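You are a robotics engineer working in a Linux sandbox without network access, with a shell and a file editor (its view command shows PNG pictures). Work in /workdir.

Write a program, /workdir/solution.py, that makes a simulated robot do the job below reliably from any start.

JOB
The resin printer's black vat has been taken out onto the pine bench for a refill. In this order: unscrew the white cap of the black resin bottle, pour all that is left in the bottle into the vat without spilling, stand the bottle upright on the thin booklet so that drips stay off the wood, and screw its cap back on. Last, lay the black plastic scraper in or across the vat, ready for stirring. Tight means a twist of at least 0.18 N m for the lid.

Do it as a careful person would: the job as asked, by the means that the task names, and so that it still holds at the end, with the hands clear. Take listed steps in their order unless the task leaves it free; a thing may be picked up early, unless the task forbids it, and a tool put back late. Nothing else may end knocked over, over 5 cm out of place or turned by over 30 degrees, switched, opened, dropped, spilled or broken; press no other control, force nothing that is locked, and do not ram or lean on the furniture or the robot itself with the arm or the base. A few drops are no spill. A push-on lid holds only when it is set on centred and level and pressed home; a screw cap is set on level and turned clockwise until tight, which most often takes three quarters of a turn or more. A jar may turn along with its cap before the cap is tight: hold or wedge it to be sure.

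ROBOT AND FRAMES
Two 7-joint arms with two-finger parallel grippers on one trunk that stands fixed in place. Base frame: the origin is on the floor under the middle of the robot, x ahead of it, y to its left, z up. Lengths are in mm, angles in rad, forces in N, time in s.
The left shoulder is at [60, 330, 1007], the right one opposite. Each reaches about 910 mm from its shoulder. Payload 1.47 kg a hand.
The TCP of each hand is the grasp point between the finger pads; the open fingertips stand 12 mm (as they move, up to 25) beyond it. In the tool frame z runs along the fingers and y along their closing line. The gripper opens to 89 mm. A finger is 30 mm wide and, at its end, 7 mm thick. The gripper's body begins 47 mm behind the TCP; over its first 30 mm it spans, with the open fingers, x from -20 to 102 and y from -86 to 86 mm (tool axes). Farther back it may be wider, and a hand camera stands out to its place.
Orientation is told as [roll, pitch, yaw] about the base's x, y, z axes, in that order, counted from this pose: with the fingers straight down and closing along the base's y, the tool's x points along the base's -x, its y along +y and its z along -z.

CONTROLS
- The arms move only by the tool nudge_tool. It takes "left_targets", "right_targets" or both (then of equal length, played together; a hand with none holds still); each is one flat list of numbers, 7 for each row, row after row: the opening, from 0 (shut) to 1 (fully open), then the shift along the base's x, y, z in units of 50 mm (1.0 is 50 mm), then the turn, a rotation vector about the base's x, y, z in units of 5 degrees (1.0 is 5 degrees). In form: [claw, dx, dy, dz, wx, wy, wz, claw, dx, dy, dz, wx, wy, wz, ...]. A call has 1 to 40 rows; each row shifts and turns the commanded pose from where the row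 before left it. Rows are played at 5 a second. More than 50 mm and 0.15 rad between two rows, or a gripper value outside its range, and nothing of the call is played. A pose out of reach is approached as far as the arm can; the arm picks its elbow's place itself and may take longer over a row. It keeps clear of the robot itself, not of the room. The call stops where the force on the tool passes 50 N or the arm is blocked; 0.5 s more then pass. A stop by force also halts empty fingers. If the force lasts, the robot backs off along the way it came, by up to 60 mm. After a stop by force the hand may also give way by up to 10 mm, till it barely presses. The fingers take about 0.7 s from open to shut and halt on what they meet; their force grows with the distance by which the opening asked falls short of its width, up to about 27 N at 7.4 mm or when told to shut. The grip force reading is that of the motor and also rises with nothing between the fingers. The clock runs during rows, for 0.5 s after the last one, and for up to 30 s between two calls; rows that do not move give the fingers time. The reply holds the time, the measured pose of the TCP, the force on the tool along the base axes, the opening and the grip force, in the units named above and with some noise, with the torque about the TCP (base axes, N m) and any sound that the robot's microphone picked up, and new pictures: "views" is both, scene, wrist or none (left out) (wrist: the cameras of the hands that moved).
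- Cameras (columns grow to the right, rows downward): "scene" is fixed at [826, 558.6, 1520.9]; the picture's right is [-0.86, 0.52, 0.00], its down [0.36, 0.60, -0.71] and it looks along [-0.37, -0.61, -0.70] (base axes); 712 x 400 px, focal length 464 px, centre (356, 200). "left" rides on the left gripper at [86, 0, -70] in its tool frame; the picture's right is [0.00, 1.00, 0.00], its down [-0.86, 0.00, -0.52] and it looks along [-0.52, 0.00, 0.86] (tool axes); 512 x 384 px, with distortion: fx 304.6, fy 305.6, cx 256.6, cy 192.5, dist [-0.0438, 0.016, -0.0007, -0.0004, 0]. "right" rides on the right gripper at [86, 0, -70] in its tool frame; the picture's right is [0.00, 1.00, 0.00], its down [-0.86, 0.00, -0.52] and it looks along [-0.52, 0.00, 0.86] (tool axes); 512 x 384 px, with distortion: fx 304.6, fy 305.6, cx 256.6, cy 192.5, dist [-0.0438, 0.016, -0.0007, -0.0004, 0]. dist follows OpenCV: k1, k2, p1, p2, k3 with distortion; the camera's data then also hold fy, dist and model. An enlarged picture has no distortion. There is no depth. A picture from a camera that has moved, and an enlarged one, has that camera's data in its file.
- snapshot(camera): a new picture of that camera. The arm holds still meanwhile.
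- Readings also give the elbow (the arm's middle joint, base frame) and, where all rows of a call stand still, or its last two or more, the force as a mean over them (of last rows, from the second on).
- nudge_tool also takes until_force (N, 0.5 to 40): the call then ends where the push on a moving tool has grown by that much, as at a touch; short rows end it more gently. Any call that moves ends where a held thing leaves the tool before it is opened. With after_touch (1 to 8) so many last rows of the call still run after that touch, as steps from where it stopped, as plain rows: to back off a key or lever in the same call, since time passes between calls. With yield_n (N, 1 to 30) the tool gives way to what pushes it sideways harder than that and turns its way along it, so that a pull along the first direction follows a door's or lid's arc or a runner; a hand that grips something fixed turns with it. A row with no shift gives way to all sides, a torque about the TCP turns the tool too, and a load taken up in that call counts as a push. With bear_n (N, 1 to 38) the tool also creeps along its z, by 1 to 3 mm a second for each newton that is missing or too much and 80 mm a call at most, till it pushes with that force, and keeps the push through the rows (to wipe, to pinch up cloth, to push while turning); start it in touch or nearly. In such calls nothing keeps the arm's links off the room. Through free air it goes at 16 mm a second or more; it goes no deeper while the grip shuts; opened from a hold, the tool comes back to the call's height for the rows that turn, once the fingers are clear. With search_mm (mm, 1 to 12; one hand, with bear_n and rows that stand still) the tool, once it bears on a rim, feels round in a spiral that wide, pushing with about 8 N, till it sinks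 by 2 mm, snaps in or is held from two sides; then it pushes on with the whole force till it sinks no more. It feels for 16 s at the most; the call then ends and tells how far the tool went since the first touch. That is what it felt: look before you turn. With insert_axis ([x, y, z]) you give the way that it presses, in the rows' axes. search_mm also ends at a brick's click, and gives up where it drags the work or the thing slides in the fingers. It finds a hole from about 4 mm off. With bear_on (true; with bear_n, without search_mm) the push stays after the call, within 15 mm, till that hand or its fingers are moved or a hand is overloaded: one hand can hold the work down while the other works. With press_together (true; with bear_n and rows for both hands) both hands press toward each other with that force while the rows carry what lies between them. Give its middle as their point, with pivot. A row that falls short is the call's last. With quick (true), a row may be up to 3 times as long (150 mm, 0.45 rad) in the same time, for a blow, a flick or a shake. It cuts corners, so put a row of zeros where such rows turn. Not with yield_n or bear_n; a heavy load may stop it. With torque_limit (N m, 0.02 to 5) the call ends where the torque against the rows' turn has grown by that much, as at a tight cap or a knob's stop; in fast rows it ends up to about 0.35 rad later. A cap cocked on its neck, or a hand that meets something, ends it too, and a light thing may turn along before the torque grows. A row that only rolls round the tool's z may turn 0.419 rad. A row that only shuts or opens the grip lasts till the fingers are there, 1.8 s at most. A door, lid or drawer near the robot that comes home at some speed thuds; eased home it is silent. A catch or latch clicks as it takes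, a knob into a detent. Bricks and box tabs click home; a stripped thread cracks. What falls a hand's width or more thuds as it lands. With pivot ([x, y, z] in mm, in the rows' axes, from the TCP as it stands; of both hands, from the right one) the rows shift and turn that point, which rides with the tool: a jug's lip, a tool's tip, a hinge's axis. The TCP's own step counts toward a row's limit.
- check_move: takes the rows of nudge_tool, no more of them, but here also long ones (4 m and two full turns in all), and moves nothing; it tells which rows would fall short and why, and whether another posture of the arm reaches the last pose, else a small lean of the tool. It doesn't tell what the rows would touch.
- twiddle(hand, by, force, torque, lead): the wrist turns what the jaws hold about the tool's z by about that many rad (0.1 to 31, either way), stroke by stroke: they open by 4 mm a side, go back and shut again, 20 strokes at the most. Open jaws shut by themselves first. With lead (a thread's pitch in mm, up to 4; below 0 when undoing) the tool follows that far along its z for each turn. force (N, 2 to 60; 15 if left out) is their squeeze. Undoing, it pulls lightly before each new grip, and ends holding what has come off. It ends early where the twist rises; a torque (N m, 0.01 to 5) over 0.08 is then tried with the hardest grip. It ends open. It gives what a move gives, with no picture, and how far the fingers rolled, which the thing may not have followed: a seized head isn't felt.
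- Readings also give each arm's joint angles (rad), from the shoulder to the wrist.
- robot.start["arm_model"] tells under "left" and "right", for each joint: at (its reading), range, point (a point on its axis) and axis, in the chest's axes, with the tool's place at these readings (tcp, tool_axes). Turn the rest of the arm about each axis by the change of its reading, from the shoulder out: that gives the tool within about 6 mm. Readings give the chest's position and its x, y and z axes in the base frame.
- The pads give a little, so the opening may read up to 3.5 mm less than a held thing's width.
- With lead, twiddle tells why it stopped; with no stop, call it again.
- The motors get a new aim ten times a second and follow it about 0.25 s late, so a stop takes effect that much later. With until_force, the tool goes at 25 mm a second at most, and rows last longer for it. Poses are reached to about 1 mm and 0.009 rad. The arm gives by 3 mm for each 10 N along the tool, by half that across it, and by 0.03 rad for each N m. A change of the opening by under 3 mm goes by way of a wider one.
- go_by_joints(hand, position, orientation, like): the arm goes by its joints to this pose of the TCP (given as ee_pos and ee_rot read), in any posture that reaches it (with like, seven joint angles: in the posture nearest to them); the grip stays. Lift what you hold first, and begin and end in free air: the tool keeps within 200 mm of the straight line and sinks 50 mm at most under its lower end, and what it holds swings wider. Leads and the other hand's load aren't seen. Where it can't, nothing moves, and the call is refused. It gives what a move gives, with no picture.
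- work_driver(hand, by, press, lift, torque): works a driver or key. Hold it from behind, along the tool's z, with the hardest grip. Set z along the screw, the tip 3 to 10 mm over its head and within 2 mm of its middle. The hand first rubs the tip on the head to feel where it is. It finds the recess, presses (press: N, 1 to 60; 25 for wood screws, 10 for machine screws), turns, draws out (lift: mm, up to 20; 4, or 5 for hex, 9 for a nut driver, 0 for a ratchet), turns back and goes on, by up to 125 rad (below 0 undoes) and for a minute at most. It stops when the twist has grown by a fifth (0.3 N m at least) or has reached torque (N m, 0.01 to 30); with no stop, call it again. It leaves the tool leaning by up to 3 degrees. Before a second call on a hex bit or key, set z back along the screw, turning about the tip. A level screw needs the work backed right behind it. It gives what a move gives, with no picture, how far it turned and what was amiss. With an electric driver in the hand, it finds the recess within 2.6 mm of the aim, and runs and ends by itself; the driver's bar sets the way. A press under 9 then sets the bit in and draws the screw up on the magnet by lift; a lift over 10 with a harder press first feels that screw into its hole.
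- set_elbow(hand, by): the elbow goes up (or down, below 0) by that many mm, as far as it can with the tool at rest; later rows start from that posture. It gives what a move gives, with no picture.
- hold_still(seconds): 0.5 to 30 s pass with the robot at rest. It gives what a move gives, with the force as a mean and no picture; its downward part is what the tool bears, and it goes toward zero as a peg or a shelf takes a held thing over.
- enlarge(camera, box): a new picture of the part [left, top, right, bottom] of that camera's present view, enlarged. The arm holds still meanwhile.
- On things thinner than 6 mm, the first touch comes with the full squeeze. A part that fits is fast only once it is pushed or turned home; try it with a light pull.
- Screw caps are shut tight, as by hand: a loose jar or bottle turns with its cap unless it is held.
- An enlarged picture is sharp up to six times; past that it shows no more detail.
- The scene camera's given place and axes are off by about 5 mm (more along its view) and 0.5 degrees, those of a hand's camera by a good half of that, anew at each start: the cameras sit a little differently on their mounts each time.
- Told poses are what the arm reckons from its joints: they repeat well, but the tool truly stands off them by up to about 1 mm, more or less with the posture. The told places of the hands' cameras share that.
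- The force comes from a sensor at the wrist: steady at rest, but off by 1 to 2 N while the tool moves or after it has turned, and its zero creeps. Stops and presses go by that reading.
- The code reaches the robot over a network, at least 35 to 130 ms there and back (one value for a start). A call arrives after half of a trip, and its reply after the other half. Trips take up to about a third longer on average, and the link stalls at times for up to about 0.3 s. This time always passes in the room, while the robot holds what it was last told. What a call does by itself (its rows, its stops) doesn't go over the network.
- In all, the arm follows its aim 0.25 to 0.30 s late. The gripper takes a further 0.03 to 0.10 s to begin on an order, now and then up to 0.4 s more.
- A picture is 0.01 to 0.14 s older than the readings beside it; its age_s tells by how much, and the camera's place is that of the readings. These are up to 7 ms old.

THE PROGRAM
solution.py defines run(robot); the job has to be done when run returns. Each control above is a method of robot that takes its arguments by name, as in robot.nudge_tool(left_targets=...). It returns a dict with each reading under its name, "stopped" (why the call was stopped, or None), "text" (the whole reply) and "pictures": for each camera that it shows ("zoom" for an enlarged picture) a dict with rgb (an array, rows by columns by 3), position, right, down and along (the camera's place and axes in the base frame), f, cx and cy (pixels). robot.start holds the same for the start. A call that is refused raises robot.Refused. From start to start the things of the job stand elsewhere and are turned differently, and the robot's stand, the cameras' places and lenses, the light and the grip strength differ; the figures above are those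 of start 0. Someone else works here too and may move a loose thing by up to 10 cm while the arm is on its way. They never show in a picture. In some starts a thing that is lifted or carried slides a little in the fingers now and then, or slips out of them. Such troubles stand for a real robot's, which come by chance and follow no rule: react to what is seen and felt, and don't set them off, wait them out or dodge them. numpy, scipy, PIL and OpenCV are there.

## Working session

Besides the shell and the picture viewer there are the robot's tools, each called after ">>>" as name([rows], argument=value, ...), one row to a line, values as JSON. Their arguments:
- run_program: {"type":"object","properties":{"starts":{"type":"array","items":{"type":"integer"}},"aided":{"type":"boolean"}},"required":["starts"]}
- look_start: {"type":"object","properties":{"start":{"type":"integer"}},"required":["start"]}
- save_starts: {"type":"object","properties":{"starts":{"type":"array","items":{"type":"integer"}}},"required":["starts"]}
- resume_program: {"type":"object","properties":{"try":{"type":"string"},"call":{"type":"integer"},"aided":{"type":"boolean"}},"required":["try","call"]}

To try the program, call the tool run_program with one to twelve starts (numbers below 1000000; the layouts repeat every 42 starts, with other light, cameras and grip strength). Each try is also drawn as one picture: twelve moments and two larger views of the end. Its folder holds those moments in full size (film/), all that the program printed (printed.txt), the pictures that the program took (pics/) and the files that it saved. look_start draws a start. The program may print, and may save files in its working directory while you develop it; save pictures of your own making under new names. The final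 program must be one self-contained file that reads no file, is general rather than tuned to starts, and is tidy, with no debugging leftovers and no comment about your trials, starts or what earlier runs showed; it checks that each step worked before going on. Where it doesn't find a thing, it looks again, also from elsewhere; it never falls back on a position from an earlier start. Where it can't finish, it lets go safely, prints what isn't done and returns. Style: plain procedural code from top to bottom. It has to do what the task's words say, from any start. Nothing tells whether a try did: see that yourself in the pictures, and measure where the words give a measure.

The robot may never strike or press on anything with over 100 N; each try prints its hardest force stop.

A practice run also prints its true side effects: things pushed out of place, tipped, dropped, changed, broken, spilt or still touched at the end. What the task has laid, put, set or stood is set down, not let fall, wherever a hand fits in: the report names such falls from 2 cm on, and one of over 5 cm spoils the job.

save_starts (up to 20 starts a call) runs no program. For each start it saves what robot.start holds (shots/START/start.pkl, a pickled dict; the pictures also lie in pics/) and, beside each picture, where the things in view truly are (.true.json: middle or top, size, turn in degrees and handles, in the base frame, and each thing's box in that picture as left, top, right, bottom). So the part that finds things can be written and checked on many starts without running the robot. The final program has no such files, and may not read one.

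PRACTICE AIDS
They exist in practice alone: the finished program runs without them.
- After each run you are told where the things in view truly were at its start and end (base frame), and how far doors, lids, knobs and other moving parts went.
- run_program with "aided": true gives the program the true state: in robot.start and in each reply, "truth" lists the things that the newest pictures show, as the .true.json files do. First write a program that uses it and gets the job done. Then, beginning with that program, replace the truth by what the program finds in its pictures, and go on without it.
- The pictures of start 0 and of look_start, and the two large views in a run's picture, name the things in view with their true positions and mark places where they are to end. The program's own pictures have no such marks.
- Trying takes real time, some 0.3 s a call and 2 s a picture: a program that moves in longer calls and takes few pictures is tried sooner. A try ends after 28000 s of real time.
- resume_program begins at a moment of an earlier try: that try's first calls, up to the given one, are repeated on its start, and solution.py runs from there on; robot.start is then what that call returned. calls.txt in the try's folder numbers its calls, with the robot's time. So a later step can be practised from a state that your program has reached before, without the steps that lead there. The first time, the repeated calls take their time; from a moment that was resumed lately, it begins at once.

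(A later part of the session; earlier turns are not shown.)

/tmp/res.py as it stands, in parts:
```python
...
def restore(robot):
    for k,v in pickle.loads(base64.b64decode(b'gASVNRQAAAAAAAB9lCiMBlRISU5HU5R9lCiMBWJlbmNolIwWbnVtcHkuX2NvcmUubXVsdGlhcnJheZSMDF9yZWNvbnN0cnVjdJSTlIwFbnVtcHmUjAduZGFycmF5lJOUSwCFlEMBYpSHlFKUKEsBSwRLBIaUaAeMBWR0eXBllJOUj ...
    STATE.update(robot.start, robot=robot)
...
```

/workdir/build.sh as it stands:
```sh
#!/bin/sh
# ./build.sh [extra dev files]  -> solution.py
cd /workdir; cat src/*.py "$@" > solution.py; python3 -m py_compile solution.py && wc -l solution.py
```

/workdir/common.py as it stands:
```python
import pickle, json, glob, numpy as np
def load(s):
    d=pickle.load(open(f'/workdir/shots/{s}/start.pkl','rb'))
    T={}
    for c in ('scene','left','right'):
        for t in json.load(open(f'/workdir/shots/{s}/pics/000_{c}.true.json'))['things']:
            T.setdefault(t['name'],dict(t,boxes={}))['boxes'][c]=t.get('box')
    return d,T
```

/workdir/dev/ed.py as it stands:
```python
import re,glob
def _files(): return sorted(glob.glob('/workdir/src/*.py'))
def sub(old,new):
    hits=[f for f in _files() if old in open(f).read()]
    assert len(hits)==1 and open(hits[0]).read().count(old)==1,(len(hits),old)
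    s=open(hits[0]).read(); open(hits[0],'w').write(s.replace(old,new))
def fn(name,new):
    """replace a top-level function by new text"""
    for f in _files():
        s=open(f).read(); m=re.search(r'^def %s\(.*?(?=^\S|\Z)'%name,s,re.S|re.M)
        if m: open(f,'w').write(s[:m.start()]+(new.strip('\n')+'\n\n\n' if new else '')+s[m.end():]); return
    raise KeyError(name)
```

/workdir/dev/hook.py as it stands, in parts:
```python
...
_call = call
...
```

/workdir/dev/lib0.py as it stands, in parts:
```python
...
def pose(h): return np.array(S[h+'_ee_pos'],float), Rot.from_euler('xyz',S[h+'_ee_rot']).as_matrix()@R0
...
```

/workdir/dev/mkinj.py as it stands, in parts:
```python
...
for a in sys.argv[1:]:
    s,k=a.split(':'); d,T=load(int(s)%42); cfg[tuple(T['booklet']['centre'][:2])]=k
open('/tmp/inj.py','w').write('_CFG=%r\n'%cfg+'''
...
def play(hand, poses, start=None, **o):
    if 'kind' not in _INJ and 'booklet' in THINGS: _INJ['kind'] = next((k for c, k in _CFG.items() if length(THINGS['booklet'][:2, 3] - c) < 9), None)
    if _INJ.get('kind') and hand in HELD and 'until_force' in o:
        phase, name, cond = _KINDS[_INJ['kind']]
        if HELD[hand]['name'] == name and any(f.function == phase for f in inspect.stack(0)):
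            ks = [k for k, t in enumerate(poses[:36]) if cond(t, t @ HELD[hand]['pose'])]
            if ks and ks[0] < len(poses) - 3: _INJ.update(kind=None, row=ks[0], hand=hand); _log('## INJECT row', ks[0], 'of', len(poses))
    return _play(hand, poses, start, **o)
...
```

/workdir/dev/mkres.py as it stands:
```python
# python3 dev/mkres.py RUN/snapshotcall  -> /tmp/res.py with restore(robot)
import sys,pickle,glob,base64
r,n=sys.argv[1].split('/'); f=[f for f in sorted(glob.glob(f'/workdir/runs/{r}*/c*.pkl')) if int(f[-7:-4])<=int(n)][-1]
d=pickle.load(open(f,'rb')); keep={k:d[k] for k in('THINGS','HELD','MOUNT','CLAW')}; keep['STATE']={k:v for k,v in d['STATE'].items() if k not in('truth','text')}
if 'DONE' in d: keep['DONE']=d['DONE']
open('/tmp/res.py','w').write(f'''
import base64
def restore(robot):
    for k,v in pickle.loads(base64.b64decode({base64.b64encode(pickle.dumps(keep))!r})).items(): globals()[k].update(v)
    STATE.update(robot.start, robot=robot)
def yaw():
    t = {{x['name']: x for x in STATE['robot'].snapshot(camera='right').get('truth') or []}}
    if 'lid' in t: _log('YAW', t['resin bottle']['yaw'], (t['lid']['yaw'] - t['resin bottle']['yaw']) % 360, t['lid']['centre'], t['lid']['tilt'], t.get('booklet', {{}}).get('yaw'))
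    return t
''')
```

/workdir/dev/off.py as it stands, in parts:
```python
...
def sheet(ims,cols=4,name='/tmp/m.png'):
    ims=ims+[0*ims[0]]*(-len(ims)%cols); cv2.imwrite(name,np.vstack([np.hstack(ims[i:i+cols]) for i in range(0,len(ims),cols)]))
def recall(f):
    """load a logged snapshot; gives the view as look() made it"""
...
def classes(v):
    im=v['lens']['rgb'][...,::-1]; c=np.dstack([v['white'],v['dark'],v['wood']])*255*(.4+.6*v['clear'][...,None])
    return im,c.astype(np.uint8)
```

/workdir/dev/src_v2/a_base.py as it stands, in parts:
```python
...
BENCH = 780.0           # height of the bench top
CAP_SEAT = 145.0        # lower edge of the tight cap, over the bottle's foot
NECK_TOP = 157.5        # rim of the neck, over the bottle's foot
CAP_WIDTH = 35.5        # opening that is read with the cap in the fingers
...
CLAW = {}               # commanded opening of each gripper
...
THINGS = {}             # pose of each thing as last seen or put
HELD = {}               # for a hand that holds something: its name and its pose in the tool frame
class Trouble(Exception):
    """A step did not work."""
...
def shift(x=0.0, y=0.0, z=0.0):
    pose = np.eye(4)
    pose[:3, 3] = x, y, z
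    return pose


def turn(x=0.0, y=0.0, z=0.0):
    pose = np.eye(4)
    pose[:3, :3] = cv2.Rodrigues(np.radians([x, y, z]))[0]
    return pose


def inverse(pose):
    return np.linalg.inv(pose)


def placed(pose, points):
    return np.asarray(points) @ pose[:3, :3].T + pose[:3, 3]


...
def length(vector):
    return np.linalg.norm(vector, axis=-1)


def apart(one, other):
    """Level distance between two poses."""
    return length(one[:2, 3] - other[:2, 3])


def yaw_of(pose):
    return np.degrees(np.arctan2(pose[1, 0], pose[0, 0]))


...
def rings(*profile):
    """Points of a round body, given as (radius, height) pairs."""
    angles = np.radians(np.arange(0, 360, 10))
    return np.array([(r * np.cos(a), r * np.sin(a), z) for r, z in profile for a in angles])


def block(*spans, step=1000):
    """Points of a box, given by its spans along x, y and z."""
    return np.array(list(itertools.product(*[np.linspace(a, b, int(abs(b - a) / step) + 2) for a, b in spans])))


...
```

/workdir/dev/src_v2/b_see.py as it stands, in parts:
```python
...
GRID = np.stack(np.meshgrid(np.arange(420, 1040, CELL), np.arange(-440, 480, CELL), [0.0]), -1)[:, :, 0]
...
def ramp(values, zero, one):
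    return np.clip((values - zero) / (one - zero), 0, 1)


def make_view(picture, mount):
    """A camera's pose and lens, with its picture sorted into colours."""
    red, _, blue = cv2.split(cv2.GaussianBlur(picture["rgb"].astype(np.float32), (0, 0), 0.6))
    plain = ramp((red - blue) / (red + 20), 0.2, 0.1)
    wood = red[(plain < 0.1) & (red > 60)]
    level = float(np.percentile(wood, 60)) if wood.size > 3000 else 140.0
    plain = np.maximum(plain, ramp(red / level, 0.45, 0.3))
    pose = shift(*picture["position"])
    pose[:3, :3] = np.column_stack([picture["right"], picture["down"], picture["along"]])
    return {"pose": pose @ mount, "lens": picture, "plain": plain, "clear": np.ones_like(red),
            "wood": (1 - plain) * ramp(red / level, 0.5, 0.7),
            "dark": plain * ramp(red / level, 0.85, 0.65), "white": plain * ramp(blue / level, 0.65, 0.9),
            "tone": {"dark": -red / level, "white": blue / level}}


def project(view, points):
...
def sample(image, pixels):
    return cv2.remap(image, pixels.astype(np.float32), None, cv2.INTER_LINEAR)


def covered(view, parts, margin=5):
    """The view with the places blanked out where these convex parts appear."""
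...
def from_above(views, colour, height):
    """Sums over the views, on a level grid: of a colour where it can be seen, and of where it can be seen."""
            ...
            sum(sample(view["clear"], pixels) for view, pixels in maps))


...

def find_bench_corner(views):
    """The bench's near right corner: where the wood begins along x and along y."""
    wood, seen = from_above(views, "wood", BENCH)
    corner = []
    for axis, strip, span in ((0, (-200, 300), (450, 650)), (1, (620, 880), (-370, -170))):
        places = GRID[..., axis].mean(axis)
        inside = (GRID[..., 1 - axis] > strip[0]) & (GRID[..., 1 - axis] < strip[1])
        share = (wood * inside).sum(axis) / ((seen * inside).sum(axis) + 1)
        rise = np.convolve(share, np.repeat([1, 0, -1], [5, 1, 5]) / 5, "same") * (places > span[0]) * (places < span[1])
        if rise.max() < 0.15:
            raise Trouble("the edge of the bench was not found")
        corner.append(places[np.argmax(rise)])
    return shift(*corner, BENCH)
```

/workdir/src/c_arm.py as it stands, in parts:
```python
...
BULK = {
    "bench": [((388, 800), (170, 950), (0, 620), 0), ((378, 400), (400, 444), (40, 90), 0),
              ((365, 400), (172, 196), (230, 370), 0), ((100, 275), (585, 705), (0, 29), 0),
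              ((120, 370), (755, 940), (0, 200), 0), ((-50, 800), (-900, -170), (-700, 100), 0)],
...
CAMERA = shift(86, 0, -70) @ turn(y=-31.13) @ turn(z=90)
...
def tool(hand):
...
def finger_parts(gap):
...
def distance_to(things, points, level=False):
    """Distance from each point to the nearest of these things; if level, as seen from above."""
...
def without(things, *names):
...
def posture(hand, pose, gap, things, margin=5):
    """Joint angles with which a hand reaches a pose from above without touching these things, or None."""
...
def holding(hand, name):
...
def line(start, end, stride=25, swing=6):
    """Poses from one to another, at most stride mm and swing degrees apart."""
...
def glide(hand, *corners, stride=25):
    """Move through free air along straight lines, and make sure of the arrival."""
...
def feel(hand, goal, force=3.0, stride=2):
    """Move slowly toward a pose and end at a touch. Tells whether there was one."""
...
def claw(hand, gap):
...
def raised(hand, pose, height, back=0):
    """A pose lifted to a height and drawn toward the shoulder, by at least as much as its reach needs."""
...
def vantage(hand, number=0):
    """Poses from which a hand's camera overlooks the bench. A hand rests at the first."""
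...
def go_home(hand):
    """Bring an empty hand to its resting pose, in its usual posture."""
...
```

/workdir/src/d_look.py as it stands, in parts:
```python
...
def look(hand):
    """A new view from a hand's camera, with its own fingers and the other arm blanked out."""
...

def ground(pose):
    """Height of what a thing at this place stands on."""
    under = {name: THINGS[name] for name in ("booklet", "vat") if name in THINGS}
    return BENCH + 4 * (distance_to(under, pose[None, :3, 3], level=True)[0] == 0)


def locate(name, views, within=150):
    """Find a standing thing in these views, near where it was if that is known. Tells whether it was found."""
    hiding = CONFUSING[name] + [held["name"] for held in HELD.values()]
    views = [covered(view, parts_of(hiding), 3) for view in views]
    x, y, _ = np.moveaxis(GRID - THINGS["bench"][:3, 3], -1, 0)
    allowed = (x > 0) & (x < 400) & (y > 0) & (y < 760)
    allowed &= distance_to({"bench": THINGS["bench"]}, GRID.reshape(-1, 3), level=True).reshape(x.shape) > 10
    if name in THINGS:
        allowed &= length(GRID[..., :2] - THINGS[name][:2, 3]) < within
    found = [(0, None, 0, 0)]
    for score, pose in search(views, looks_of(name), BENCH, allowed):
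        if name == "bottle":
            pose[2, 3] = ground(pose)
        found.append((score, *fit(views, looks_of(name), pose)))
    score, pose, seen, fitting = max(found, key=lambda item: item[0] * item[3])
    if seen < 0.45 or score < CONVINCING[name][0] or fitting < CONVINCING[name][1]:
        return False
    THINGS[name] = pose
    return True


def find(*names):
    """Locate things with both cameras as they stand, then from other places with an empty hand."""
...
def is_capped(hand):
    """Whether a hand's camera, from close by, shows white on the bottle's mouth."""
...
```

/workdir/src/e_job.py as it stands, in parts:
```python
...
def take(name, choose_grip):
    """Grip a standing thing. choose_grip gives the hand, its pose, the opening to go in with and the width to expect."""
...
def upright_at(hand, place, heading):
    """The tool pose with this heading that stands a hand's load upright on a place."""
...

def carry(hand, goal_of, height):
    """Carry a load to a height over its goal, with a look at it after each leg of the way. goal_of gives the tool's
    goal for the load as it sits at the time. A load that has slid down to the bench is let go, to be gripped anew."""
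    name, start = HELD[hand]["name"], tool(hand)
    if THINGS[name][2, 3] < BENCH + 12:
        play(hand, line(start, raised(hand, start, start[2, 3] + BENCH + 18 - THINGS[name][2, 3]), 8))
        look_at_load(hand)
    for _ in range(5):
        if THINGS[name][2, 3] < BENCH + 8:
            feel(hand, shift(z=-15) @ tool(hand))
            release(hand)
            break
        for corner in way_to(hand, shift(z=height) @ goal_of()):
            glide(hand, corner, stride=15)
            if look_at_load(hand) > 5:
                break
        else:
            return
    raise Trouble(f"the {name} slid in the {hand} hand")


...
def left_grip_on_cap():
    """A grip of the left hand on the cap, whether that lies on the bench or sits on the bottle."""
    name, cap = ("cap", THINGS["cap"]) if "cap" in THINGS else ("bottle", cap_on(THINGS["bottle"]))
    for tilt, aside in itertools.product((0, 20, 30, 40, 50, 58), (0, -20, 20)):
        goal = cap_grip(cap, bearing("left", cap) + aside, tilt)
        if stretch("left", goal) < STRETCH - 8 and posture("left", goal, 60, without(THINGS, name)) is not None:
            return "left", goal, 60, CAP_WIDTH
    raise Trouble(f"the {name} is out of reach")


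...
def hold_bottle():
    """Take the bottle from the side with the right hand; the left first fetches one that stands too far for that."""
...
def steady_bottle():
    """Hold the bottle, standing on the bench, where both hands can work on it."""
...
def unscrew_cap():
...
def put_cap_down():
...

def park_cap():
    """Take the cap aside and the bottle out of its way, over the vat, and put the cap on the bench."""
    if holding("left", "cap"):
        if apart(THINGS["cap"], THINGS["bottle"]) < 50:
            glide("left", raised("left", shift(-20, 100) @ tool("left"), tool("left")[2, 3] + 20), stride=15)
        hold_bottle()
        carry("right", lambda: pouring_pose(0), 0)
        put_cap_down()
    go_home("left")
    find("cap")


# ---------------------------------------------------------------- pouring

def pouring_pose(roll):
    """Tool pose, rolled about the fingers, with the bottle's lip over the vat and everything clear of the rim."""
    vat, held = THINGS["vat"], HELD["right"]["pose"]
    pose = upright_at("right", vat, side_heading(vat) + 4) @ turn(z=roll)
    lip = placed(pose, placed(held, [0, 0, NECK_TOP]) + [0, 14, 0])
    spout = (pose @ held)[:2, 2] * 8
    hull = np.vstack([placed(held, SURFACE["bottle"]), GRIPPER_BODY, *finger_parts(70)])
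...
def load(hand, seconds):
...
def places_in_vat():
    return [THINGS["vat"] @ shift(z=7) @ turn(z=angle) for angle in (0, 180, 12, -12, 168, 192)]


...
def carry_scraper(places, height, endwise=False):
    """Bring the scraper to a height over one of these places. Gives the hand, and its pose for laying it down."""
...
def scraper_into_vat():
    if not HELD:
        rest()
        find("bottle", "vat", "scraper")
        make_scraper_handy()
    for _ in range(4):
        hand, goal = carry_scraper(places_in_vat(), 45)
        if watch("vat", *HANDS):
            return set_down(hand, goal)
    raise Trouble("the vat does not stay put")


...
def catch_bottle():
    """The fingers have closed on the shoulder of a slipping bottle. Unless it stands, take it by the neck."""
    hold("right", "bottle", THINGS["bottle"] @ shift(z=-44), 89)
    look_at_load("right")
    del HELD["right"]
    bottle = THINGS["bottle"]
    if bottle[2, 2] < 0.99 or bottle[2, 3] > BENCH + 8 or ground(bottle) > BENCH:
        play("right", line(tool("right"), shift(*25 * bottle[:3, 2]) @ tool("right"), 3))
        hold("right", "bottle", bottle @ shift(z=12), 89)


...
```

```bash
cd /workdir && ./ctx 024_start19 'slid in' 12 3; grep -m12 "bench_corner\|locate vat\|search\|fit" runs/024_start20/log.txt | cut -c1-130;  grep -A3 "locate vat" runs/024_start20/log.txt | grep "search" | head -8 | cut -c1-120; sed -n 26,60p dev/off.py | cut -c1-200
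```

```text
 [136] t265 r <776,-254,944 h20 t69> F[0.0,0.04,-0.3] w67.2 
 < 0 bottle <759,-256,822 h-33 t1> ERR [ 2.3 2. -4.3] [-118.6 16.1 28.3]
 [138] t267 r <776,-255,918 h20 t69> F[0.01,0.25,-0.68] w66.9 
 < 9 bottle <763,-257,788 h-33 t2> ERR [ 4.8 2.4 -13. ] [-124.4 19.2 34.2]
 [140] t270 r <776,-255,902 h20 t69> F[0.1,-0.1,-0.5] w66.9 
 [141] t271 r <775,-256,902 h20 t69> F[0.1,-0.22,-0.01] w88.8 
 !! carry Trouble('the bottle slid in the right hand')
> recover
 [142] t272 r <775,-256,902 h20 t69> F[0.09,-0.22,0.14] w88.8 
 [143] t275 r <758,-262,967 h20 t69> F[-0.07,-0.27,0.03] w88.8 
 < fit (<559,-228,1158 h15 t49>,0.76,0.88) 
 < fit (<561,230,1160 h-15 t49>,0.77,0.89) 
< find_bench_corner <642,-320,780 h0 t0> 
 < search ((0.41,<720,79,780 h0 t0>)) 
 < fit (<718,80,780 h5 t0>,4.00,0.56) 
> locate vat _
 < search ((0.33,<645,49,780 h12 t0>),(0.32,<645,1,780 h90 t0>),(0.30,<936,76,780 h84 t0>)) 
 < fit (<630,34,780 h0 t0>,2.94,0.17) 
 < fit (<629,0,780 h90 t0>,3.30,0.19) 
 < fit (<919,58,780 h90 t0>,4.00,0.17) 
 < search ((0.45,<711,337,780 h90 t0>),(0.45,<657,334,780 h0 t0>),(0.39,<645,-272,780 h84 t0>)) 
 < fit (<718,336,780 h91 t0>,3.21,0.37) 
 < search ((0.33,<645,49,780 h12 t0>),(0.32,<645,1,780 h90 t0>),(0.30,<936,76,780 h84 t0>)) 
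  < search ((0.33,<645,49,780 h12 t0>),(0.33,<942,67,780 h84 t0>),(0.31,<939,10,780 h84 t0>)) 
  < search ((0.33,<645,49,780 h12 t0>),(0.32,<942,67,780 h84 t0>),(0.31,<939,10,780 h84 t0>)) 
  < search ((0.33,<645,49,780 h12 t0>),(0.33,<942,64,780 h84 t0>),(0.31,<645,1,780 h90 t0>)) 
  < search ((0.31,<645,40,780 h6 t0>),(0.30,<645,1,780 h90 t0>),(0.29,<645,70,780 h24 t0>)) 
  < search ((0.35,<930,67,780 h90 t0>),(0.34,<930,13,780 h90 t0>),(0.34,<957,82,780 h90 t0>)) 
  < search ((0.31,<936,67,780 h102 t0>),(0.31,<645,49,780 h12 t0>),(0.31,<936,37,780 h78 t0>)) 
  < search ((0.32,<645,49,780 h12 t0>),(0.30,<645,1,780 h90 t0>),(0.29,<645,79,780 h30 t0>)) 
    if len(MOUNT)<2: MOUNT.update(pickle.load(open(sorted(glob.glob(f[:f.rindex('/')]+'/c*.pkl'))[-1],'rb'))['MOUNT'])
    class R:
        def snapshot(self,camera): return {'pictures':{camera:d['pic']}}
    STATE['robot']=R(); STATE['true']=d['true']; STATE['hand']=d['hand']; return look(d['hand'])
def classes(v):
    im=v['lens']['rgb'][...,::-1]; c=np.dstack([v['white'],v['dark'],v['wood']])*255*(.4+.6*v['clear'][...,None])
    return im,c.astype(np.uint8)
```

```bash
cd /workdir && cat > dev/benchv.py <<'EOF'
exec(open('/workdir/dev/off.py').read())
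def survey_views(run):
    fs=sorted(glob.glob(f'/workdir/runs/{run}/c*.pkl'))[:4]; vs=[]
    M=pickle.load(open(sorted(glob.glob(f'/workdir/runs/{run}/c*.pkl'))[5],'rb'))['MOUNT']
    for f in fs:
        d=pickle.load(open(f,'rb')); d['pic']['rgb']=cv2.imdecode(d['pic']['rgb'],1); v=make_view(d['pic'],M[d['hand']])
        vs.append(covered(v,[placed(v['pose']@inverse(M[d['hand']])@inverse(CAMERA),p) for p in finger_parts(89)]))
    return vs
if __name__=='__main__':
    vs=survey_views(sys.argv[1]); wood,seen=from_above(vs,'wood',BENCH)
    top=cv2.resize((255*np.dstack([seen==0,wood/(seen+.01),wood/(seen+.01)])).astype(np.uint8).transpose(1,0,2)[::-1,::-1],(512,384))
    sheet([classes(vs[1])[0],classes(vs[3])[0],classes(vs[3])[1],top],2)
EOF
python3 dev/benchv.py 024_start20
```

```text
(no output)
```

View /tmp/m.png

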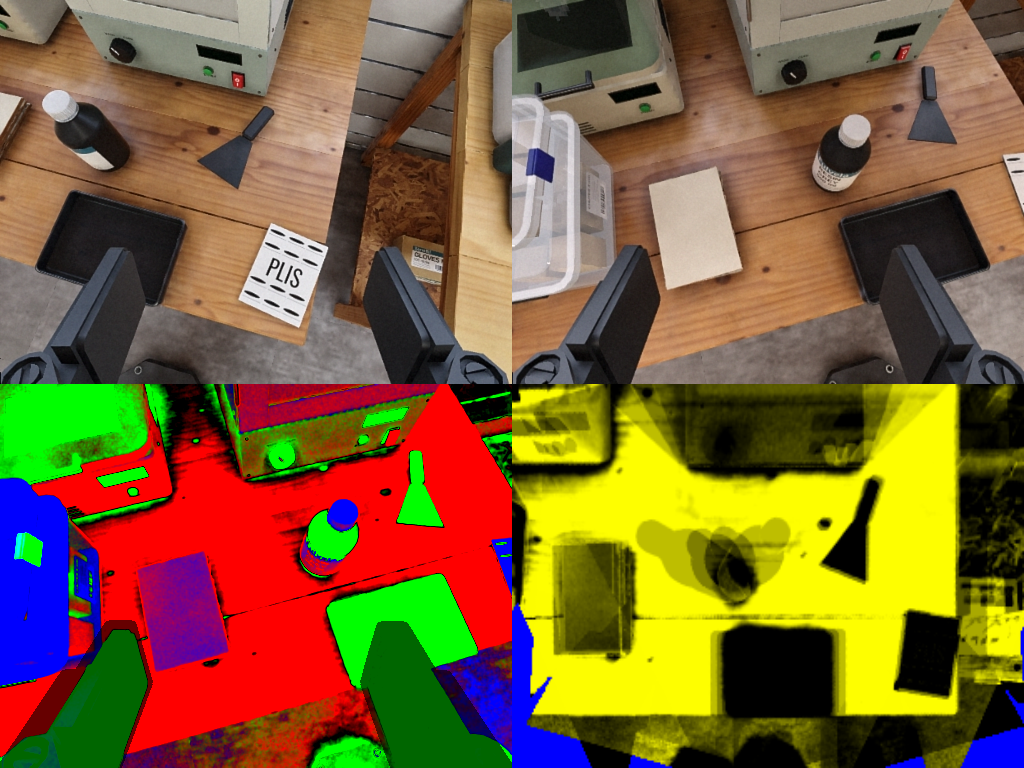

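```bash
cd /workdir && cat > dev/casts.py <<'EOF'
__name__='x'; exec(open('/workdir/dev/benchv.py').read())
runs={}
for d in sorted(glob.glob('/workdir/runs/0*')):
    if int(d[14:17])>=15 and glob.glob(d+'/c006.pkl') and len(glob.glob(d+'/c*.pkl'))>20: runs[int(d.split('start')[1])]=d[14:]
if len(sys.argv)>1:
  rows=[]
  for s,r in sorted(runs.items()):
    vs=survey_views(r); d,T=load(s)
    for pair in (vs[:2],vs[2:]):
        def ratio(pts,bright=False):
            o=[]
            for v in pair:
                px=project(v,pts)[None]; ok=sample(v['clear'],px)[0]>.99; c=sample(v['lens']['rgb'].astype(np.float32),px)[0][ok]; o.append(c)
            c=np.vstack(o)
            if len(c)<5: return np.nan
            if bright: c=c[c[:,0]>=np.median(c[:,0])]
            return np.median(c[:,2]/(c[:,0]+1))
        rgb=np.vstack([v['lens']['rgb'] for v in pair]).reshape(-1,3).astype(float); q=rgb[:,2]/(rgb[:,0]+1); w=(q<.7)&(rgb[:,0]>60)
        v=pair[1]; fp=placed(v['pose']@inverse(CAMERA),block((-10,10),(44.4,44.4),(-25,5),step=5)); fp=np.vstack([fp,placed(v['pose']@inverse(CAMERA),block((-10,10),(-44.4,-44.4),(-25,5),step=5))]); c=sample(v['lens']['rgb'].astype(np.float32),project(v,fp)[None])[0].mean(0)
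        rows.append([s,np.median(q[w]),ratio(block((430,480),(-200,300),(780,780),step=10)),ratio(rings((8,0))+[*T['resin bottle']['centre'][:2],941]),ratio(block((-30,30),(-30,30),(2,2),step=5)+T['booklet']['centre'],1),c[2]/c[0]])
  R=np.array(rows); R=R[np.argsort(R[:,1])]; print('start wood floor cap booklet fingers'); print(R[:5]); print(R[-5:]); print('mean',np.nanmean(R,0),'sd',np.nanstd(R,0))
  for k in (1,5): N=R/R[:,k:k+1]*R[:,k].mean(); print('norm by',k,'sd',np.nanstd(N,0)[1:],'min',np.nanmin(N,0)[1:])
EOF
python3 dev/casts.py 1
```

```text
start wood floor cap booklet fingers
[[22.    0.39  0.74  0.92  0.91  0.72]
 [16.    0.41  0.77  0.95  0.92  0.75]
 [16.    0.41  0.78  0.92  0.91  0.78]
 [12.    0.42  0.8   1.    0.95  0.7 ]
 [ 9.    0.43  0.82  1.01  0.96  0.9 ]]
[[19.    0.51  0.94  1.11  1.08  1.03]
 [10.    0.51  0.93  1.09  1.09  1.1 ]
 [28.    0.51  0.85  0.99  1.    0.99]
 [28.    0.51  0.88  1.01  1.03  1.04]
 [ 8.    0.53  0.94  1.08  1.07  1.01]]
mean [12.    0.46  0.85  1.01  0.99  0.91] sd [7.35 0.03 0.05 0.04 0.04 0.1 ]
norm by 1 sd [0.   0.03 0.04 0.04 0.07] min [0.46 0.78 0.91 0.92 0.71]
norm by 5 sd [0.04 0.08 0.1  0.1  0.  ] min [0.41 0.74 0.89 0.86 0.91]
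```

```bash
cd /workdir && cat > /tmp/e.py <<'EOF'
exec(open('/workdir/dev/ed.py').read())
sub('''    plain = ramp((red - blue) / (red + 20), 0.2, 0.1)
''','''    warmth = (red - blue) / (red + 20)
    plain = ramp(warmth, 0.2, 0.1)
''')
sub('''"wood": (1 - plain) * ramp''','''"wood": ramp(warmth, 0.22, 0.36) * ramp''')
fn('find_bench_corner','''
def find_bench_corner(views):
    """The bench's near right corner: where the wood begins along x and along y."""
    wood, seen = from_above(views, "wood", BENCH)
    corner = []
    for axis, strip, (first, last) in ((0, (-220, 400), (450, 650)), (1, (620, 880), (-370, -170))):
        places = GRID[..., axis].mean(axis)
        inside = (GRID[..., 1 - axis] > strip[0]) & (GRID[..., 1 - axis] < strip[1])
        share = (wood * inside).sum(axis) / ((seen * inside).sum(axis) + 1)
        behind, before = (np.convolve(share, np.repeat(side, [5, 1, 5]) / 5, "same") for side in ([1, 0, 0], [0, 0, 1]))
        edge = (behind - before) * (1 - before) ** 2 * (places > first) * (places < last)
        if edge.max() < 0.1:
            raise Trouble("the edge of the bench was not found")
        corner.append(places[np.argmax(edge)])
    return shift(*corner, BENCH)
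''')
EOF
python3 /tmp/e.py; cat > /tmp/t.py <<'EOF'
exec(open('/workdir/dev/casts.py').read())
src=open('/workdir/src/b_see.py').read(); src=src[src.index('def find_bench_corner'):].replace("        corner.append(","        Q.append(round(float(edge.max()),2)); Q.append(round(float(edge[abs(places-places[np.argmax(edge)])>18].max()),2))\n        corner.append("); exec(src)
for s,r in sorted(runs.items()):
    Q=[]; c=find_bench_corner(survey_views(r)); print(s,c[:2,3],Q,end=' | ')
EOF
python3 /tmp/t.py
```

```text
0 [ 555. -269.] [0.59, 0.0, 0.27, 0.08] | 1 [ 555. -221.] [0.59, 0.0, 0.29, 0.05] | 2 [ 504. -275.] [0.62, 0.08, 0.28, 0.05] | 3 [ 504. -320.] [0.63, 0.12, 0.63, 0.0] | 4 [ 555. -275.] [0.9, -0.0, 0.21, 0.03] | 6 [ 555. -272.] [0.61, 0.02, 0.4, 0.04] | 7 [ 555. -272.] [0.49, 0.06, 0.43, 0.04] | 8 [ 555. -272.] [0.61, 0.0, 0.12, 0.03] | 9 [ 555. -221.] [0.55, -0.0, 0.43, 0.07] | 10 [ 603. -320.] [0.6, 0.0, 0.41, 0.03] | 11 [ 555. -272.] [0.61, 0.01, 0.41, 0.04] | 12 [ 507. -224.] [0.69, 0.0, 0.53, 0.06] | 13 [ 504. -323.] [0.6, 0.06, 0.51, 0.07] | 14 [ 555. -275.] [0.84, 0.0, 0.48, 0.02] | 15 [ 558. -275.] [0.61, 0.0, 0.33, 0.04] | 16 [ 552. -320.] [0.58, 0.0, 0.49, 0.01] | 17 [ 555. -275.] [0.6, -0.0, 0.37, 0.02] | 18 [ 504. -275.] [0.85, 0.0, 0.45, 0.03] | 19 [ 555. -323.] [0.73, 0.0, 0.15, 0.1] | 20 [ 504. -323.] [0.58, 0.08, 0.29, 0.02] | 21 [ 504. -221.] [0.61, 0.08, 0.32, 0.06] | 22 [ 555. -224.] [0.54, 0.0, 0.21, 0.06] | 28 [ 603. -221.] [0.59, 0.0, 0.24, 0.06] | 
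```

```bash
cd /workdir && cat > /tmp/t.py <<'EOF'
exec(open('/workdir/dev/casts.py').read())
full=open('/workdir/src/b_see.py').read()
for a,b in ((.1,.2),(.12,.26),(.15,.3)):
  for pw in (1,2):
    exec(full.replace("        corner.append(","        Q.append(round(float(edge.max()),2)); Q.append(round(float(edge[abs(places-places[np.argmax(edge)])>18].max()),2))\n        corner.append(").replace('0.22, 0.36',f'{a}, {b}').replace('(1 - before) ** 2',f'(1 - before) ** {pw}'))
    R=[]
    for s,r in sorted(runs.items()):
        Q=[]; c=find_bench_corner(survey_views(r)); R.append([(c[0,3]+25)%50-25,(c[1,3]+272+25)%50-25,Q[0],Q[1]/Q[0],Q[2],Q[3]/Q[2]])
    R=np.array(R); print(a,b,pw,'min',R.min(0),'max',R.max(0))
EOF
python3 /tmp/t.py
```

```text
0.1 0.2 1 min [ 0.   -3.    0.15  0.    0.25  0.  ] max [5.   2.   0.89 0.54 0.77 0.42]Traceback (most recent call last):
  File "/tmp/t.py", line 8, in <module>
    Q=[]; c=find_bench_corner(survey_views(r)); R.append([(c[0,3]+25)%50-25,(c[1,3]+272+25)%50-25,Q[0],Q[1]/Q[0],Q[2],Q[3]/Q[2]])
            ~~~~~~~~~~~~~~~~~^^^^^^^^^^^^^^^^^
  File "<string>", line 195, in find_bench_corner
x.Trouble: the edge of the bench was not found
```

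```bash
cd /workdir && sed -i "s/.replace('0.22, 0.36'/.replace('edge.max() < 0.1','edge.max() < 0').replace('0.22, 0.36'/" /tmp/t.py && python3 /tmp/t.py
```

```text
0.1 0.2 1 min [ 0.   -3.    0.15  0.    0.25  0.  ] max [5.   2.   0.89 0.54 0.77 0.42]
0.1 0.2 2 min [ 0.   -3.    0.09  0.    0.19  0.  ] max [5.   2.   0.89 0.5  0.68 0.22]
0.12 0.26 1 min [ 2.   -3.    0.39  0.    0.26  0.  ] max [5.   3.   0.88 0.37 0.79 0.48]
0.12 0.26 2 min [ 2.   -3.    0.34  0.    0.21  0.  ] max [5.   2.   0.88 0.26 0.7  0.24]
0.15 0.3 1 min [ 2.   -3.    0.5   0.    0.27  0.  ] max [5.   3.   0.88 0.33 0.78 0.57]
0.15 0.3 2 min [ 2.   -3.    0.5   0.    0.21  0.  ] max [5.   2.   0.87 0.2  0.7  0.29]
```

```bash
cd /workdir && cat > /tmp/e.py <<'EOF'
exec(open('/workdir/dev/ed.py').read())
sub('0.22, 0.36','0.13, 0.28'); sub('edge.max() < 0.1','edge.max() < 0.07')
sub('((378, 400), (400, 444)','((375, 400), (400, 444)'); sub('((100, 275), (585, 705)','((97, 275), (585, 705)')
EOF
python3 /tmp/e.py; ./ctx 024_start18 'INJECT' 1 7;  ./ctx 024_start17 'INJECT' 1 6; ./ctx 024_start17 'scraper slipped' 7 1; ./ctx 024_start10 '> park_cap' 0 14
```

```text
 < 2 bottle <644,207,826 h18 t1> ERR [0.7 1.5 1. ] [-86.6 -1.1 13.4]
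 ## INJECT row 9 of 14
 [84] t143 r <599,40,912 h51 t80> F[0.28,-0.07,-0.15] w73.2 
 < 0 bottle <705,224,825 h4 t0> ERR [ 0. 1.9 -0.9] [-88.2 -0.2 16.2]
 ## INJECT row 5 of 15
 [83] t140 r <610,58,915 h52 t80> F[-0.51,-0.01,-0.18] w65.3 
 < 28 bottle <624,77,809 h1 t3> ERR [-2.7 -2.9 -0. ] truetilt 1 [-99.9 -0.6 42. ]
 [85] t142 r <592,35,929 h52 t83> F[-0.09,0.51,-0.8] w65.3 
 < 0 scraper <793,-6,798 h129 t2> ERR [ 1. -0.2 -0. ] 0.5 [45. -0.3 42.9]
 [262] t468 l <759,37,864 h-52 t15> F[-0.11,0.01,-0.43] w24.1 
 < 0 scraper <793,-6,834 h129 t1> ERR [ 1.2 0. -0.4] 0.5 [45.2 -0.3 43.2]
 [264] t471 l <717,55,863 h-63 t15> F[0.4,0.5,0.1] w0.0 stopped in row 4 (left hand): the held thing left the tool; the commanded 
 !! carry Trouble('the scraper slipped in the left hand')
> recover
> park_cap
 [108] t178 l <688,286,999 h92 t0> F[0.0,0.04,0.02] w35.5 
 > carry right _ 0
 [109] t180 r <707,186,887 h53 t80> F[-0.2,0.2,-1.6] w71.0 
 < 1 bottle <707,186,797 h40 t1> ERR [-0.1 0.1 -1.5] [-88.4 -0.5 15.7]
 [111] t182 r <708,185,915 h53 t80> F[0.16,-0.16,-1.0] w71.0 
 < 1 bottle <708,186,826 h40 t1> ERR [-0.1 0.6 -1.2] [-88.2 -0.2 16.2]
 [113] t191 r <657,9,915 h46 t81> F[0.0,-0.1,-1.29] w69.9 
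```

```bash
cd /workdir && python3 dev/mkres.py 024_start10/110 && cat > /tmp/x.py <<'EOF'

def drop(hand, move):
    rows = [[0 if k < 1 else 37.5 / 89, *(np.array(move) / 50), 0, 0, 0] for k in range(3)]
    p = THINGS['cap'][:3, 3].round()
    HELD.pop(hand); _call('nudge_tool', **{hand + '_targets': np.ravel(rows).tolist()}); CLAW[hand] = 37.5 / 89
    _call('hold_still', seconds=2); claw(hand, 80); go_home(hand)
    _TRUE.pop('lid', None); look('left'); look('right'); t = _TRUE.get('lid', {})
    print('from', p, '->', t.get('centre'), t.get('tilt'))
def run(robot):
    restore(robot)
    carry('right', lambda: pouring_pose(0), 0)
    W = shift(680, 200, 780)
    for h in (190, 190, 120, 120, 70, 70, 40, 190, 150):
        if 'left' not in HELD:
            find('cap'); take('cap', left_grip_on_cap)
        carry('left', lambda: upright_at('left', W, 30), h)
        drop('left', (0, 5, 0))
EOF
./build.sh dev/hook.py /tmp/res.py /tmp/x.py
```

```text
1622 solution.py
```

>>> resume_program(try="024_start10", call=110, aided=true)

```text
start 10: the program crashed; ended at 389 s after 185 calls; force stops 0; side effects: resin bottle is still touched; resin bottle/cap was dropped, not set down; picture: runs/025_start10/film.png
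truly, at the start (base frame, mm): resin bottle middle [861.0, 57.0, 859.0], turned -161.0 degrees; resin vat middle [670.0, 0.0, 795.0], turned 90.0 degrees; booklet middle [848.0, -258.0, 782.0], turned -89.0 degrees; plastic scraper middle [903.0, -142.0, 786.0], turned 1.0 degrees
truly, at the end (base frame, mm): resin bottle middle [657.0, 10.0, 904.0], turned -172.0 degrees; resin vat middle [670.0, 0.0, 795.0], turned 90.0 degrees; booklet middle [848.0, -258.0, 782.0], turned -89.0 degrees; plastic scraper middle [797.0, -149.0, 786.0], turned 20.0 degrees; lid middle [701.0, 242.0, 788.0], turned -6.0 degrees; wash and cure station mode dial middle [989.0, 100.0, 844.0], turned to -0.0 degrees (shut 0.0, open 70.0); wash and cure station start button middle [997.0, -55.0, 832.0], slid to -0.0 (shut 0.0, open 3.0); plywood card middle [787.0, 322.0, 806.0], turned 1.0 degrees; plywood card middle [790.0, 323.0, 802.0], turned 1.0 degrees; plywood card middle [790.0, 323.0, 798.0], turned -1.0 degrees; plywood card middle [787.0, 322.0, 790.0], turned -1.0 degrees; plywood card middle [788.0, 321.0, 786.0], turned 0.0 degrees; plywood card middle [790.0, 324.0, 794.0], turned 0.0 degrees; plywood card middle [790.0, 322.0, 782.0], turned 1.0 degrees; wash and cure station power switch middle [995.0, -110.0, 826.0], turned to -7.0 degrees (shut -7.0, open 7.0); wash and cure station door middle [1001.0, 2.0, 1127.0], turned to 0.0 degrees (shut 0.0, open 110.0)
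truly, parts that move: tile case front clasp turns from 0 (shut) to 60 (open) degrees: -0 at the start, -0 to -0 on the way, -0 at the end; wash and cure station door turns from 0 (shut) to 110 (open) degrees: 0 at the start, 0 to 0 on the way, 0 at the end; wash and cure station power switch turns from -7 (shut) to 7 (open) degrees: -7 at the start, -7 to -7 on the way, -7 at the end; wash and cure station start button slides from 0 (shut) to 3 (open) mm: -0 at the start, -0 to -0 on the way, -0 at the end; wash and cure station mode dial turns from 0 (shut) to 70 (open) degrees: -0 at the start, -0 to -0 on the way, -0 at the end; resin printer print button slides from 0 (shut) to 3 (open) mm: -0 at the start, -0 to -0 on the way, -0 at the end
from [679. 200. 971.] -> [680.0, 210.0, 788.0] 0
from [682. 199. 971.] -> [682.0, 208.0, 788.0] 0
from [680. 199. 900.] -> [674.0, 211.0, 788.0] 0
from [680. 199. 899.] -> [681.0, 208.0, 788.0] 0
from [680. 200. 849.] -> [738.0, 175.0, 788.0] 0
from [681. 200. 849.] -> [682.0, 199.0, 788.0] 0
from [680. 199. 820.] -> [701.0, 242.0, 788.0] 0
Traceback (most recent call last):
  File "solution.py", line 1620, in run
    find('cap'); take('cap', left_grip_on_cap)
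                 ~~~~^^^^^^^^^^^^^^^^^^^^^^^^^
  File "solution.py", line 1578, in g
    try: r = f(*a, **k)
             ~^^^^^^^^^
  File "solution.py", line 800, in take
    hand, goal, gap, expected = choose_grip()
                                ~~~~~~~~~~~^^
  File "solution.py", line 956, in left_grip_on_cap
    raise Trouble(f"the {name} is out of reach")
<run_path>.Trouble: the cap is out of reach
```

```bash
cd /workdir && cat > /tmp/t.py <<'EOF'
exec(open('/workdir/dev/off.py').read())
ims=[]; last=None
for f in sorted(glob.glob('/workdir/runs/025_start10/c*.pkl')):
    d=pickle.load(open(f,'rb')); t=d['true'].get('lid')
    if t and d['hand']=='left' and t['centre'][2]<790 and (last is None or length(np.subtract(t['centre'],last))>3):
        last=t['centre']; v=recall(f); u=project(v,np.array([last]))[0].astype(int)
        ims.append(cv2.resize(v['lens']['rgb'][u[1]-24:u[1]+24,u[0]-24:u[0]+24,::-1],(144,144),interpolation=cv2.INTER_CUBIC))
sheet(ims,7)
EOF
python3 /tmp/t.py
```

```text
(no output)
```

View /tmp/m.png

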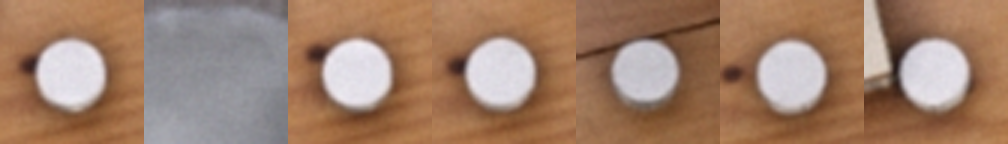

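```bash
cd /workdir && cat > /tmp/e.py <<'EOF'
exec(open('/workdir/dev/ed.py').read())
fn('ground','''
def ground(pose):
    """Height of what a thing at this place stands on."""
    for name, height in (("vat", VAT_FLOOR), ("booklet", 4)):
        if name in THINGS and distance_to({name: THINGS[name]}, pose[None, :3, 3], level=True)[0] == 0:
            return BENCH + height
    return BENCH
''')
sub('''CAP_SEAT = 145.0 ''','''VAT_FLOOR = 7.0         # floor of the vat, over the bench
CAP_SEAT = 145.0 ''')
sub('shift(z=7) @ turn(z=angle)','shift(z=VAT_FLOOR) @ turn(z=angle)')
sub('''        if name == "bottle":
            pose[2, 3]''','''        if name in ("bottle", "cap"):
            pose[2, 3]''')
sub('itertools.product((0, 20, 30, 40, 50, 58), (0, -20, 20)):','itertools.product((0, 20, 30, 40, 50, 58), sorted(range(-90, 91, 10), key=abs)):')
sub('''posture("left", goal, 60, without(THINGS, name)) is not None:
            return "left", goal, 60, CAP_WIDTH''','''posture("left", goal, 56, without(THINGS, name)) is not None:
            return "left", goal, 56, CAP_WIDTH''')
sub('''        if THINGS[name][2, 3] < BENCH + 8:
            feel(hand, shift(z=-15)''','''        if THINGS[name][2, 3] < ground(THINGS[name]) + 6:
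            feel(hand, shift(z=-15)''')
sub('''    if THINGS[name][2, 3] < BENCH + 12:
        play(hand, line(start, raised(hand, start, start[2, 3] + BENCH + 18 - THINGS[name][2, 3]), 8))''','''    if clearance(name) < 10:
        play(hand, line(start, raised(hand, start, start[2, 3] + 18 - clearance(name)), 8))''')
sub('THINGS[name][2, 3] < ground(THINGS[name]) + 6','clearance(name) < 6')
sub('''def carry(hand, goal_of''','''def clearance(name):
    return THINGS[name][2, 3] - ground(THINGS[name])


def carry(hand, goal_of''')
sub('if bottle[2, 2] < 0.99 or bottle[2, 3] > BENCH + 8 or ground(bottle) > BENCH:','if bottle[2, 2] < 0.99 or clearance("bottle") > 8:')
sub('carry_scraper(places_in_vat(), 45)','carry_scraper(places_in_vat(), 39)')
fn('park_cap','''
def park_cap():
    """Take the cap aside and the bottle out of its way, over the vat, and put the cap on the bench."""
    if "left" not in HELD and holding("right", "bottle") and is_capped("right"):
        THINGS.pop("cap", None)
        unscrew_cap()
    if holding("left", "cap"):
        if apart(THINGS["cap"], THINGS["bottle"]) < 50:
            glide("left", shift(-20, 100) @ tool("left"), stride=15)
        hold_bottle()
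        carry("right", lambda: pouring_pose(0), 0)
        put_cap_down()
    go_home("left")
    find("cap")
    if ground(THINGS["cap"]) > BENCH:
        steady_bottle()
        take("cap", left_grip_on_cap)
        carry("left", lambda: vantage("left"), -120)
        raise Trouble("the cap lay in the way")
''')
EOF
python3 /tmp/e.py; python3 - <<'EOF'
s=open('/workdir/dev/mkinj.py').read()
s=s.replace("cfg[tuple(T['booklet']['centre'][:2])]=k","cfg[tuple(T['booklet']['centre'][:2])+(T['booklet']['yaw'],)]=k").replace("if length(THINGS['booklet'][:2, 3] - c) < 9)","if length(THINGS['booklet'][:2, 3] - c[:2]) < 9 and abs((yaw_of(THINGS['booklet']) - c[2] + 90) % 180 - 90) < 4)")
s=s.replace(" 'capl':"," 'capl0': ('park_cap', 'cap', lambda t, p: True),\n 'capl1': ('park_cap', 'cap', lambda t, p: apart(p, THINGS['bottle']) > 25),\n 'capvat': ('seat_cap', 'cap', lambda t, p: apart(p, THINGS['vat']) < 50),\n 'capl':")
open('/workdir/dev/mkinj.py','w').write(s)
EOF
python3 dev/mkinj.py 20:roll140 24:invat 25:capl0 26:capl1 27:book 29:capvat && ./build.sh dev/hook.py /tmp/inj.py
```

```text
1651 solution.py
```

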